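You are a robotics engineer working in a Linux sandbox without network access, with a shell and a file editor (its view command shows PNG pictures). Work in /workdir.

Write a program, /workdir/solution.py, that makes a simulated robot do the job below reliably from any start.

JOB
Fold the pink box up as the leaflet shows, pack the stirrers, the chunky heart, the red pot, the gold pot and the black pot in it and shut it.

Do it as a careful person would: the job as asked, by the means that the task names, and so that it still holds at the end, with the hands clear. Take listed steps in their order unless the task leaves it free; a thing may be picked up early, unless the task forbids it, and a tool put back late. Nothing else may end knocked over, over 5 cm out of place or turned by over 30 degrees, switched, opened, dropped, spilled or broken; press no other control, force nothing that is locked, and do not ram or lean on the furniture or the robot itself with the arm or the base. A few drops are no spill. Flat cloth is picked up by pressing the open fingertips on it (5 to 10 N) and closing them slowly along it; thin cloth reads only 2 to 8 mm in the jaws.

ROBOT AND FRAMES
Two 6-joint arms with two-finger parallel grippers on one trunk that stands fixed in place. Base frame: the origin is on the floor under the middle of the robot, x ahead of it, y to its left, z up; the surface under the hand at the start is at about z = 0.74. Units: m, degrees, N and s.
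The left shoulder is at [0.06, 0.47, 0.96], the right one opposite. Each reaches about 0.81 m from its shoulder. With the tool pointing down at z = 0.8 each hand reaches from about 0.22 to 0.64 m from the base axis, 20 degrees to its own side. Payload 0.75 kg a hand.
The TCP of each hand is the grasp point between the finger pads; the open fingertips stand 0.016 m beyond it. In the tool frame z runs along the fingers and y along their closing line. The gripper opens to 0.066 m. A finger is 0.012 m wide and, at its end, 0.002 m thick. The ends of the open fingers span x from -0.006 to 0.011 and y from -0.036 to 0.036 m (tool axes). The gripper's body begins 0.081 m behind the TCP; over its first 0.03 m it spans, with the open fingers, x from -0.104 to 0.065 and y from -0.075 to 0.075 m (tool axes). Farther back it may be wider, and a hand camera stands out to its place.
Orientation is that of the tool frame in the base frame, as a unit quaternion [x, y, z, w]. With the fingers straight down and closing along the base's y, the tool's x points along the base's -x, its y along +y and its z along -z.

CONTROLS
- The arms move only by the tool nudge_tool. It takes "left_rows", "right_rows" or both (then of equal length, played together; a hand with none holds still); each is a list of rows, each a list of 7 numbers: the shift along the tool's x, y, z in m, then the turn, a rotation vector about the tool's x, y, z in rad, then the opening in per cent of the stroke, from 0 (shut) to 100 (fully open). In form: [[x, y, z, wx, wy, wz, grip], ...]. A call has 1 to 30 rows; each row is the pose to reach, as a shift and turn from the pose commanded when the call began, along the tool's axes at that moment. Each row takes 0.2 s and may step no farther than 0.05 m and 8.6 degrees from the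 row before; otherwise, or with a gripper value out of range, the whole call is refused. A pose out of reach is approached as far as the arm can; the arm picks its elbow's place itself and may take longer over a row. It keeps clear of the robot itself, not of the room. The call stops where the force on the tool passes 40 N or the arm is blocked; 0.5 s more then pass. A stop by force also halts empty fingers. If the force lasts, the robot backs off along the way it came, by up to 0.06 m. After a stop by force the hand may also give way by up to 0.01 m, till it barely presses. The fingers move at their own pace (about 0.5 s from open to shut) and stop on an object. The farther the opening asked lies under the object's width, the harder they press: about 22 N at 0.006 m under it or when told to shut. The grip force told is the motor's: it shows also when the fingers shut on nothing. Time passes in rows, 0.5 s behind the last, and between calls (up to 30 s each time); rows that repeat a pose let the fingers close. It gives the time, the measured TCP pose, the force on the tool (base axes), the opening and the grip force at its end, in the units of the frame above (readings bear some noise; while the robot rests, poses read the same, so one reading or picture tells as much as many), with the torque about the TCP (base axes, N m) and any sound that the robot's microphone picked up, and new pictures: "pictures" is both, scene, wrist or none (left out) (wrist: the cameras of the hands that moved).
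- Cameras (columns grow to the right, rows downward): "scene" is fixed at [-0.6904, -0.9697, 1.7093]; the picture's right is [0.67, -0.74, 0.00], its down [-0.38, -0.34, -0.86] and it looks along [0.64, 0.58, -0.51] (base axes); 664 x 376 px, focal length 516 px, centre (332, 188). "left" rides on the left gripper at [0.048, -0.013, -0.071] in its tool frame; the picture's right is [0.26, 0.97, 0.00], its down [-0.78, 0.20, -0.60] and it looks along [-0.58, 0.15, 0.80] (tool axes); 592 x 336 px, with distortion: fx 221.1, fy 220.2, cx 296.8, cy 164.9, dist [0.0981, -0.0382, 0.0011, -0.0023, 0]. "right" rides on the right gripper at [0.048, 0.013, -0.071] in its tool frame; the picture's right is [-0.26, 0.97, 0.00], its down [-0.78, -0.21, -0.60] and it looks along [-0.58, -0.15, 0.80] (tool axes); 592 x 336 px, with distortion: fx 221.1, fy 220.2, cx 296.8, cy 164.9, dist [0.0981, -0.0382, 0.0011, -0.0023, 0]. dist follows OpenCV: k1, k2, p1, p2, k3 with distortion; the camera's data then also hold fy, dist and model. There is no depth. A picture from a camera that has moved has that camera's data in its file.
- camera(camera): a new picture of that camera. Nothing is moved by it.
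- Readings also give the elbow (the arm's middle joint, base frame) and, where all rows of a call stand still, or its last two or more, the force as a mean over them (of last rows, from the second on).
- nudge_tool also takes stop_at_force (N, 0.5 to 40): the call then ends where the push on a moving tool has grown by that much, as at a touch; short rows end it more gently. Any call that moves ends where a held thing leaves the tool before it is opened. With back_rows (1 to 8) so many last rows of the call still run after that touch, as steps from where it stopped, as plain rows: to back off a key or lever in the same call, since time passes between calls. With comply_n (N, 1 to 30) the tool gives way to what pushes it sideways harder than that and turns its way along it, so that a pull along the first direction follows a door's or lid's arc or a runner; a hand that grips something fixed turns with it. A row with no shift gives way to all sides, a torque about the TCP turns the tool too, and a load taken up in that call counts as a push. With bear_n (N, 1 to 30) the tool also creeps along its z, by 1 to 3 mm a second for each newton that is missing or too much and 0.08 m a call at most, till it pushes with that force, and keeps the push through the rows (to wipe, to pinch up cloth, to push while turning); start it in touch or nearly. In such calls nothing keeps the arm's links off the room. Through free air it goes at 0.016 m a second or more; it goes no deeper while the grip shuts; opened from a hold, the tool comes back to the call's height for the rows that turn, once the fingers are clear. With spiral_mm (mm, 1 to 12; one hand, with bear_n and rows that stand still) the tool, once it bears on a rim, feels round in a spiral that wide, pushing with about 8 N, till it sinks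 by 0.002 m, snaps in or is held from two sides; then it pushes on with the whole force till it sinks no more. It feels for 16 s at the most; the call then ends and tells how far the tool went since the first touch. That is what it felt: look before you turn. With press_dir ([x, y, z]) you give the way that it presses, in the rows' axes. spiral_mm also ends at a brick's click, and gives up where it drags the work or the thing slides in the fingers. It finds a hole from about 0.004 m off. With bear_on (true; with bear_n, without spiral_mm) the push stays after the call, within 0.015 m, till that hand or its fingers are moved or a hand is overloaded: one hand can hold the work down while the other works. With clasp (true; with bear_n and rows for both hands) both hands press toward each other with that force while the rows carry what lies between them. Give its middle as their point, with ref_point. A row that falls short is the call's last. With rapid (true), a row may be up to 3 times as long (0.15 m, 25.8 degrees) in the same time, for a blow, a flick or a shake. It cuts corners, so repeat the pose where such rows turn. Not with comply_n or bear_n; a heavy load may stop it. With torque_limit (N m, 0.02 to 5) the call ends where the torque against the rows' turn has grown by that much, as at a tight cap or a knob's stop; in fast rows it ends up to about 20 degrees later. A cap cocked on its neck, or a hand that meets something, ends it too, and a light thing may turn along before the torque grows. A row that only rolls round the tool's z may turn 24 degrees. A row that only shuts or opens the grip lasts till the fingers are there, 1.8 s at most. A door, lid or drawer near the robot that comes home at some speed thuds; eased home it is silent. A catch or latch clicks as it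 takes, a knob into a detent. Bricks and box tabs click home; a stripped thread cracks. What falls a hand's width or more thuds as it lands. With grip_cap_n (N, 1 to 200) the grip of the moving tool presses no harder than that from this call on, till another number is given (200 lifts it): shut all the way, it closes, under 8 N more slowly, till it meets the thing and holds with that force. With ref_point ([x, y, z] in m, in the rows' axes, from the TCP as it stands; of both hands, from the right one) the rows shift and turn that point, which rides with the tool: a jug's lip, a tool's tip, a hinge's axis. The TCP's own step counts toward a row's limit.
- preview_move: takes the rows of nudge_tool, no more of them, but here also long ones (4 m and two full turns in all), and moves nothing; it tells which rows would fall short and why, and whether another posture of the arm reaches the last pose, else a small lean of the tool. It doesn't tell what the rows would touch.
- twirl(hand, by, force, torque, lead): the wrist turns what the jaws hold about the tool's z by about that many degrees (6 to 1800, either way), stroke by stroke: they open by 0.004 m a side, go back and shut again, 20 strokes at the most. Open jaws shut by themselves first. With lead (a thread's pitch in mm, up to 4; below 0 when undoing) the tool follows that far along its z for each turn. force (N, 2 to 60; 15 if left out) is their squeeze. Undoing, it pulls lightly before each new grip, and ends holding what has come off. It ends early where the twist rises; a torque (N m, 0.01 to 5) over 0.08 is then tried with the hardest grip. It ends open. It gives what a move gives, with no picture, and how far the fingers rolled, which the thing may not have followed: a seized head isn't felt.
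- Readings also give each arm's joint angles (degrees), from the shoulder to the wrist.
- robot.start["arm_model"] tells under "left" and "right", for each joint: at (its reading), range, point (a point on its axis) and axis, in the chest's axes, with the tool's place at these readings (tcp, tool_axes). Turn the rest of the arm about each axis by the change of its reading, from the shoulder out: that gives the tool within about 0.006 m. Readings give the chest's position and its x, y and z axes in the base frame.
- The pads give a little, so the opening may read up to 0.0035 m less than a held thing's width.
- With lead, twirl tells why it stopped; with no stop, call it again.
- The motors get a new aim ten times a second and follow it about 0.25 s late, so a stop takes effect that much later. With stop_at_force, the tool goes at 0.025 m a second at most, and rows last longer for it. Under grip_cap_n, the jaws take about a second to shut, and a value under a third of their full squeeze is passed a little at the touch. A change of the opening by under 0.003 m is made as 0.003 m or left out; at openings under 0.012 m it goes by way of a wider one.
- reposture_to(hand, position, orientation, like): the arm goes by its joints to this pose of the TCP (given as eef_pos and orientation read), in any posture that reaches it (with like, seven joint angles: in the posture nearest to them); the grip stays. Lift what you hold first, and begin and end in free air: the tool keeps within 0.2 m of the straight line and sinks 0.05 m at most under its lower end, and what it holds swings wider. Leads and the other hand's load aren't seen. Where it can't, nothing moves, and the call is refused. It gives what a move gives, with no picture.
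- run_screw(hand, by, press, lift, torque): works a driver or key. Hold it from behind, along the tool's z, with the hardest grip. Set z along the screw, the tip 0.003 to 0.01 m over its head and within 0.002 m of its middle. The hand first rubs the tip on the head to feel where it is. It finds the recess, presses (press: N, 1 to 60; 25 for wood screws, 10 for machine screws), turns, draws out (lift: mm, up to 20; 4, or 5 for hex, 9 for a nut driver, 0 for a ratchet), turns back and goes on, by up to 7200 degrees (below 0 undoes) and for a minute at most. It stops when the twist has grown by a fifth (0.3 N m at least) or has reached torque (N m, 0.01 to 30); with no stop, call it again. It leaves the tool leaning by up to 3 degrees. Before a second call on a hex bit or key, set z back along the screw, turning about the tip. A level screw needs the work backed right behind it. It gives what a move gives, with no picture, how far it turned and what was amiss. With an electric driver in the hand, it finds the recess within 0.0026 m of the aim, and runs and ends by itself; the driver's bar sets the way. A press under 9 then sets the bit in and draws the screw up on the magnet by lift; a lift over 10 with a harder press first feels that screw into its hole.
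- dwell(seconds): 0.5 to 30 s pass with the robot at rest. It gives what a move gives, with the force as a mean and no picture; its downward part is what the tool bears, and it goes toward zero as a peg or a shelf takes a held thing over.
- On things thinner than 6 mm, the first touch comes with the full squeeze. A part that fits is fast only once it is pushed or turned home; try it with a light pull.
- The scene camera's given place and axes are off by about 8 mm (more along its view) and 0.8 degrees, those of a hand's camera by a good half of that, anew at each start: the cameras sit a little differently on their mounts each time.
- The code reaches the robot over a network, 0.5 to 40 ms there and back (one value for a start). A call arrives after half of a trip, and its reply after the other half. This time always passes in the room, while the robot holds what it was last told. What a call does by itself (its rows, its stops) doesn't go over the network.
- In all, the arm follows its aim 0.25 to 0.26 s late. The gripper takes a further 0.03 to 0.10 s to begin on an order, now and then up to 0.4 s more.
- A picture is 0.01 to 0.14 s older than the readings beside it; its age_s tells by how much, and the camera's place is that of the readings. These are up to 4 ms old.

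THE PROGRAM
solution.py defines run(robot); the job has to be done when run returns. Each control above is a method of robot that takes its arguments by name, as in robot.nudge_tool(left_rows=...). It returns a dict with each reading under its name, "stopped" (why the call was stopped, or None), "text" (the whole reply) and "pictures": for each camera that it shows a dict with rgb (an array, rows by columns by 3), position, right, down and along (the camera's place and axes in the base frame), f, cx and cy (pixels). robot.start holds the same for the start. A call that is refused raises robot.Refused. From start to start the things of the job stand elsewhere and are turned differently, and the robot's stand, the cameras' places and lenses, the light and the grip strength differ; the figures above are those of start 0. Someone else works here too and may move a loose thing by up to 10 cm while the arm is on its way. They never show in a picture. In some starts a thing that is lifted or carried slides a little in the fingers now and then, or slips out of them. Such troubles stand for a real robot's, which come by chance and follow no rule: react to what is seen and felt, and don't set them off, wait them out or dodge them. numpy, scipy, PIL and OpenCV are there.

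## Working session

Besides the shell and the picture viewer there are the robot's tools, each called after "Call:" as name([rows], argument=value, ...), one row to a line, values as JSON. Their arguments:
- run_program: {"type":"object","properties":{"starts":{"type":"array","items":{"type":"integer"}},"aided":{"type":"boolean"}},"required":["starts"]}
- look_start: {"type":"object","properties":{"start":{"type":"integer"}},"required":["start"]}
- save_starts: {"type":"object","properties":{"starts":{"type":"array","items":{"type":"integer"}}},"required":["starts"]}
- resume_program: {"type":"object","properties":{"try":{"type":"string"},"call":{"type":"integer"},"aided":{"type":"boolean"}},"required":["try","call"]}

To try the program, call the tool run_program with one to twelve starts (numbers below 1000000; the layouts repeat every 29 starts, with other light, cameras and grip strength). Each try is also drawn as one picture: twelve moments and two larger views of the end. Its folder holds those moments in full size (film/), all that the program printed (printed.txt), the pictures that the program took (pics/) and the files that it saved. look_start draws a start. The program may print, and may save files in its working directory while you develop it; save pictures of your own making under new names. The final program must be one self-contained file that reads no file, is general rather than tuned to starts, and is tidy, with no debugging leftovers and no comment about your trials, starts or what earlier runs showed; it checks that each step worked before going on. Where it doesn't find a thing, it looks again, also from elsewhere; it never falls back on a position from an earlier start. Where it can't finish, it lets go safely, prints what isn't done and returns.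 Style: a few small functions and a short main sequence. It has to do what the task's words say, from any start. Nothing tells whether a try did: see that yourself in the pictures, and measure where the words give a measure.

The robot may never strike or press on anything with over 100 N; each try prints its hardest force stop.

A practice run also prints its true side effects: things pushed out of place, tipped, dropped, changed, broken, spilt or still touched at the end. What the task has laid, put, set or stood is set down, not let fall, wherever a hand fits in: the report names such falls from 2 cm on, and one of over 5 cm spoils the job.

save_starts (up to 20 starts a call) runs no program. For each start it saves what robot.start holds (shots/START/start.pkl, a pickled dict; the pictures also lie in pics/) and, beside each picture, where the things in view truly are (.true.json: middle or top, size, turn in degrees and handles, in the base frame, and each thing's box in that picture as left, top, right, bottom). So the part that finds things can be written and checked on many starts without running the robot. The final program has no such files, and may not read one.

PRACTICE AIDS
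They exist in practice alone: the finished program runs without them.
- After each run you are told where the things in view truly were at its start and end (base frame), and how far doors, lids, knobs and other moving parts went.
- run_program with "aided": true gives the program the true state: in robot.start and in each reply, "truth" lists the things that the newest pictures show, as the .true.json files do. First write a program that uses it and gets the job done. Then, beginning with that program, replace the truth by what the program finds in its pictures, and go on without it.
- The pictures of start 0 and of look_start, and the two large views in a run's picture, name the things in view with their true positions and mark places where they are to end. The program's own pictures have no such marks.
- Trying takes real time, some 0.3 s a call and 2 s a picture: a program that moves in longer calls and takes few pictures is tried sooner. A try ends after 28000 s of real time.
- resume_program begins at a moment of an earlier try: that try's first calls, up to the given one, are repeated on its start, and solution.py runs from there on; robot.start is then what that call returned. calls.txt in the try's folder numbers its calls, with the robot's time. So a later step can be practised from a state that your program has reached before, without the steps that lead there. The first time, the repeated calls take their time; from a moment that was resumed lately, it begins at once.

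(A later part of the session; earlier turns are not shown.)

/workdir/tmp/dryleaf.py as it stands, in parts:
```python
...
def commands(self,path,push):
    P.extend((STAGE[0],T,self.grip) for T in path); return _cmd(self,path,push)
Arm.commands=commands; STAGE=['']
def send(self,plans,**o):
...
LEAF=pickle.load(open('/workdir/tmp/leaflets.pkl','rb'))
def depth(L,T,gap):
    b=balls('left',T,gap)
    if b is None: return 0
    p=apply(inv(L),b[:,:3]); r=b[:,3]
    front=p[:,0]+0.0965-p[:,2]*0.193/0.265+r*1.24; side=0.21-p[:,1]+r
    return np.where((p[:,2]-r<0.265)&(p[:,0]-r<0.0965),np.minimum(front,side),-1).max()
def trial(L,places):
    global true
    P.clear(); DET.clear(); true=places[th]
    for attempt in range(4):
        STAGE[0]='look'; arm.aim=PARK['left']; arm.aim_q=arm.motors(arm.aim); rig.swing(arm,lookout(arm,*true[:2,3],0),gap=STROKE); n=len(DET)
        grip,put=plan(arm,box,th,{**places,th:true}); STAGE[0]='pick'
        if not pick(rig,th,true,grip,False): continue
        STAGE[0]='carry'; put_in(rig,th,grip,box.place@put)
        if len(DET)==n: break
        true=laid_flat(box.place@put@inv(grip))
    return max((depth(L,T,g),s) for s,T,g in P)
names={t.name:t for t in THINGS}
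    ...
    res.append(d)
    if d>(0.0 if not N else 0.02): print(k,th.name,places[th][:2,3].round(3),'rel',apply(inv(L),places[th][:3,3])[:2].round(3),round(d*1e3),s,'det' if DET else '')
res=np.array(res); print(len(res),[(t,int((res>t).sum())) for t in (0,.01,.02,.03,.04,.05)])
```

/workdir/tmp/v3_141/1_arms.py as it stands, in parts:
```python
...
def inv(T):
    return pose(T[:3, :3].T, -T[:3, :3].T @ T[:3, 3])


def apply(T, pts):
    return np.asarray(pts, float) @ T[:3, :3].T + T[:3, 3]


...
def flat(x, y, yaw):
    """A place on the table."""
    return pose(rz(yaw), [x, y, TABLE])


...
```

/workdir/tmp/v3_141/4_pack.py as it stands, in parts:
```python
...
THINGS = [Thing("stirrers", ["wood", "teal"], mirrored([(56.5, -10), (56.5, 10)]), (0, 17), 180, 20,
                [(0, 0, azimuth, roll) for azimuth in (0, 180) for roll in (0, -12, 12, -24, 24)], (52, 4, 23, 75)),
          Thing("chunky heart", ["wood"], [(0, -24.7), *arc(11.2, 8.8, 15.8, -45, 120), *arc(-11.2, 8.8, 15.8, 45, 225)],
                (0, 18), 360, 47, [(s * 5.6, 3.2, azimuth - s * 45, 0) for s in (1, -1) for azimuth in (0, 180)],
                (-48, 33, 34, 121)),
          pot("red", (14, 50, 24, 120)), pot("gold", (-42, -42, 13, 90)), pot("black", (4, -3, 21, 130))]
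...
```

View /workdir/tmp/leaf3.png

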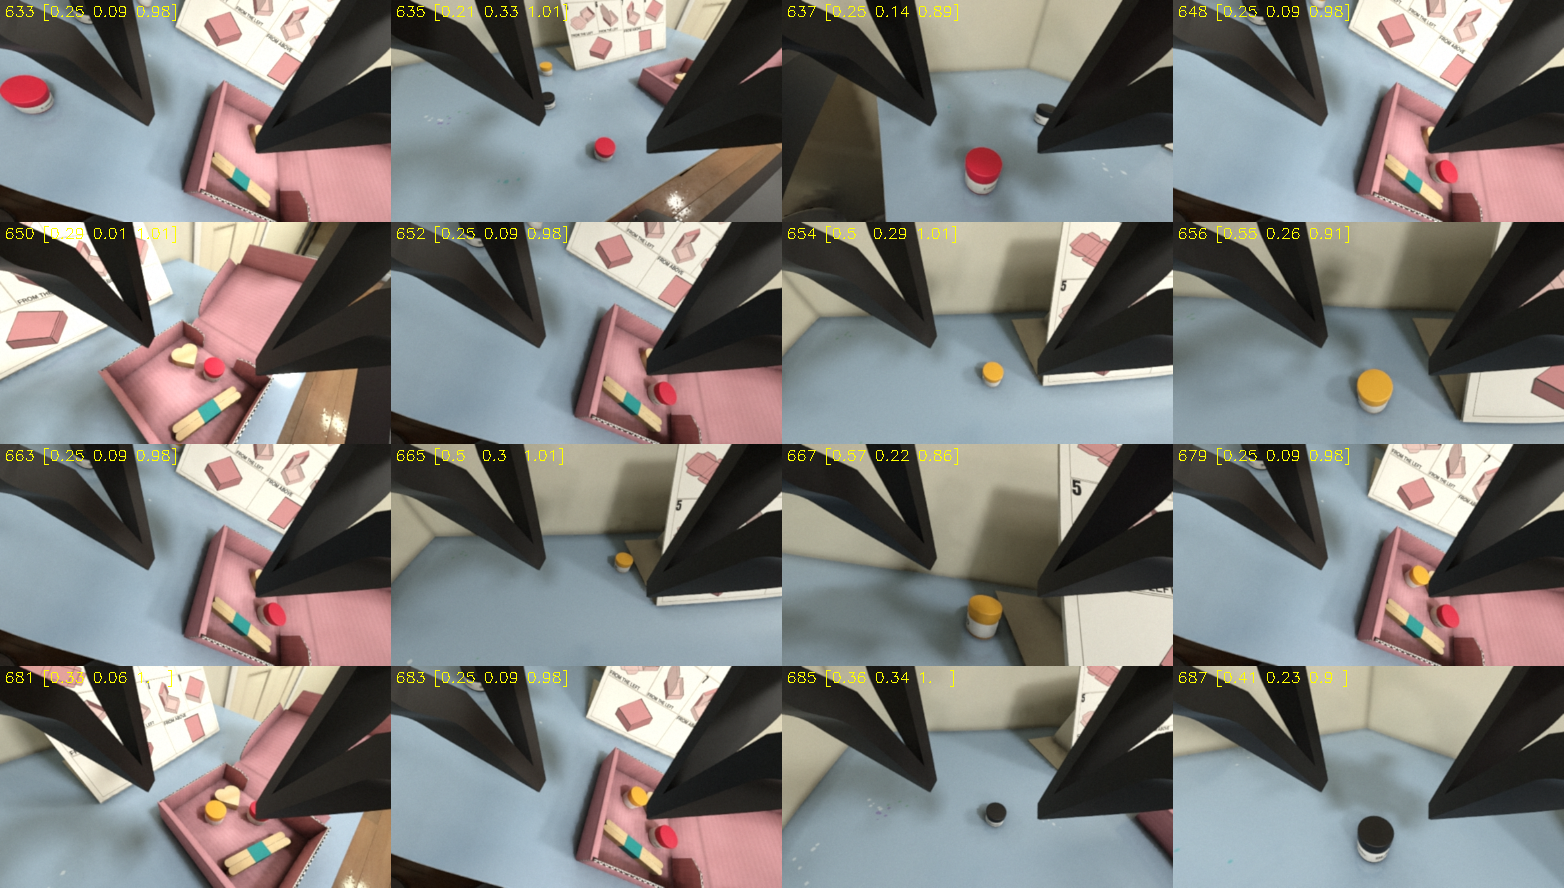

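```bash
cd /workdir && python3 - <<'E'
s=open('tmp/dryleaf.py').read()
s=s.replace("def depth(L,T,gap):","def depth(L,T,gap,held=None):").replace("    p=apply(inv(L),b[:,:3]); r=b[:,3]\n","    if held is not None: b=np.r_[b,np.c_[apply(T@held,np.r_[th.cloud,th.cloud*[1,1,0]]),np.zeros(2*len(th.cloud))]]\n    p=apply(inv(L),b[:,:3]); r=b[:,3]\n")
s=s.replace("p[:,2]*0.193/0.265+r*1.24","p[:,2]*0.47+r*1.11")
s=s.replace("P.extend((STAGE[0],T,self.grip)","P.extend((STAGE[0],T,self.grip if STAGE[0]!='carry' else th.width,HELD[0] if STAGE[0]=='carry' else None)").replace("STAGE=['']","STAGE=['']; HELD=[None]")
s=s.replace("STAGE[0]='carry';","STAGE[0]='carry'; HELD[0]=inv(grip);").replace("(depth(L,T,g),s) for s,T,g in P","(depth(L,T,g,h),s) for s,T,g,h in P")
s=s.replace("res=[]\nfor i","""if len(sys.argv)>3: exec(open(sys.argv[3]).read())
res=[]
th=THINGS[3]
if not N:
    for xy in ((.68,.185),(.69,.18),(.70,.18)):
        try: print(xy,trial(flat(.717,-.056,0),{th:flat(*xy,0)}),bool(DET))
        except Trouble as e: print(xy,e)
for i""").replace("0.0 if not N else 0.02","0.0 if not N else 0.01")
open('tmp/dryleaf.py','w').write(s)
E
(python3 tmp/dryleaf.py 0 0 > tmp/dl0.txt 2>&1;  python3 tmp/dryleaf.py 1 800 > tmp/dl1.txt 2>&1) & python3 tmp/dryleaf.py 2 1100 > tmp/dl2.txt 2>&1; wait; cat tmp/dl0.txt tmp/dl1.txt tmp/dl2.txt
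```

```text
(0.68, 0.185) (np.float64(0.009176872655041588), 'pick') False
(0.69, 0.18) (np.float64(0.015039798552504396), 'pick') False
(0.7, 0.18) (np.float64(0.017064386319722943), 'carry') False
9 black pot [0.653 0.201] rel [-0.061  0.262] 0 pick 
122 [(0, 1), (0.01, 0), (0.02, 0), (0.03, 0), (0.04, 0), (0.05, 0)]
2 gold pot [0.588 0.12 ] rel [-0.062  0.258] 22 pick 
9 black pot [0.724 0.184] rel [0.008 0.241] 21 pick det
6 stirrers [0.603 0.227] rel [-0.057  0.261] 10 carry 
781 [(0, 4), (0.01, 3), (0.02, 2), (0.03, 0), (0.04, 0), (0.05, 0)]
2 gold pot [0.576 0.131] rel [-0.073  0.27 ] 10 pick 
10 gold pot [0.644 0.19 ] rel [-0.069  0.247] 17 pick 
2 gold pot [0.61  0.107] rel [-0.042  0.242] 28 pick 
6 stirrers [0.592 0.21 ] rel [-0.069  0.245] 13 carry 
3 black pot [0.633 0.225] rel [-0.052  0.238] 26 pick 
1078 [(0, 14), (0.01, 5), (0.02, 2), (0.03, 0), (0.04, 0), (0.05, 0)]
```

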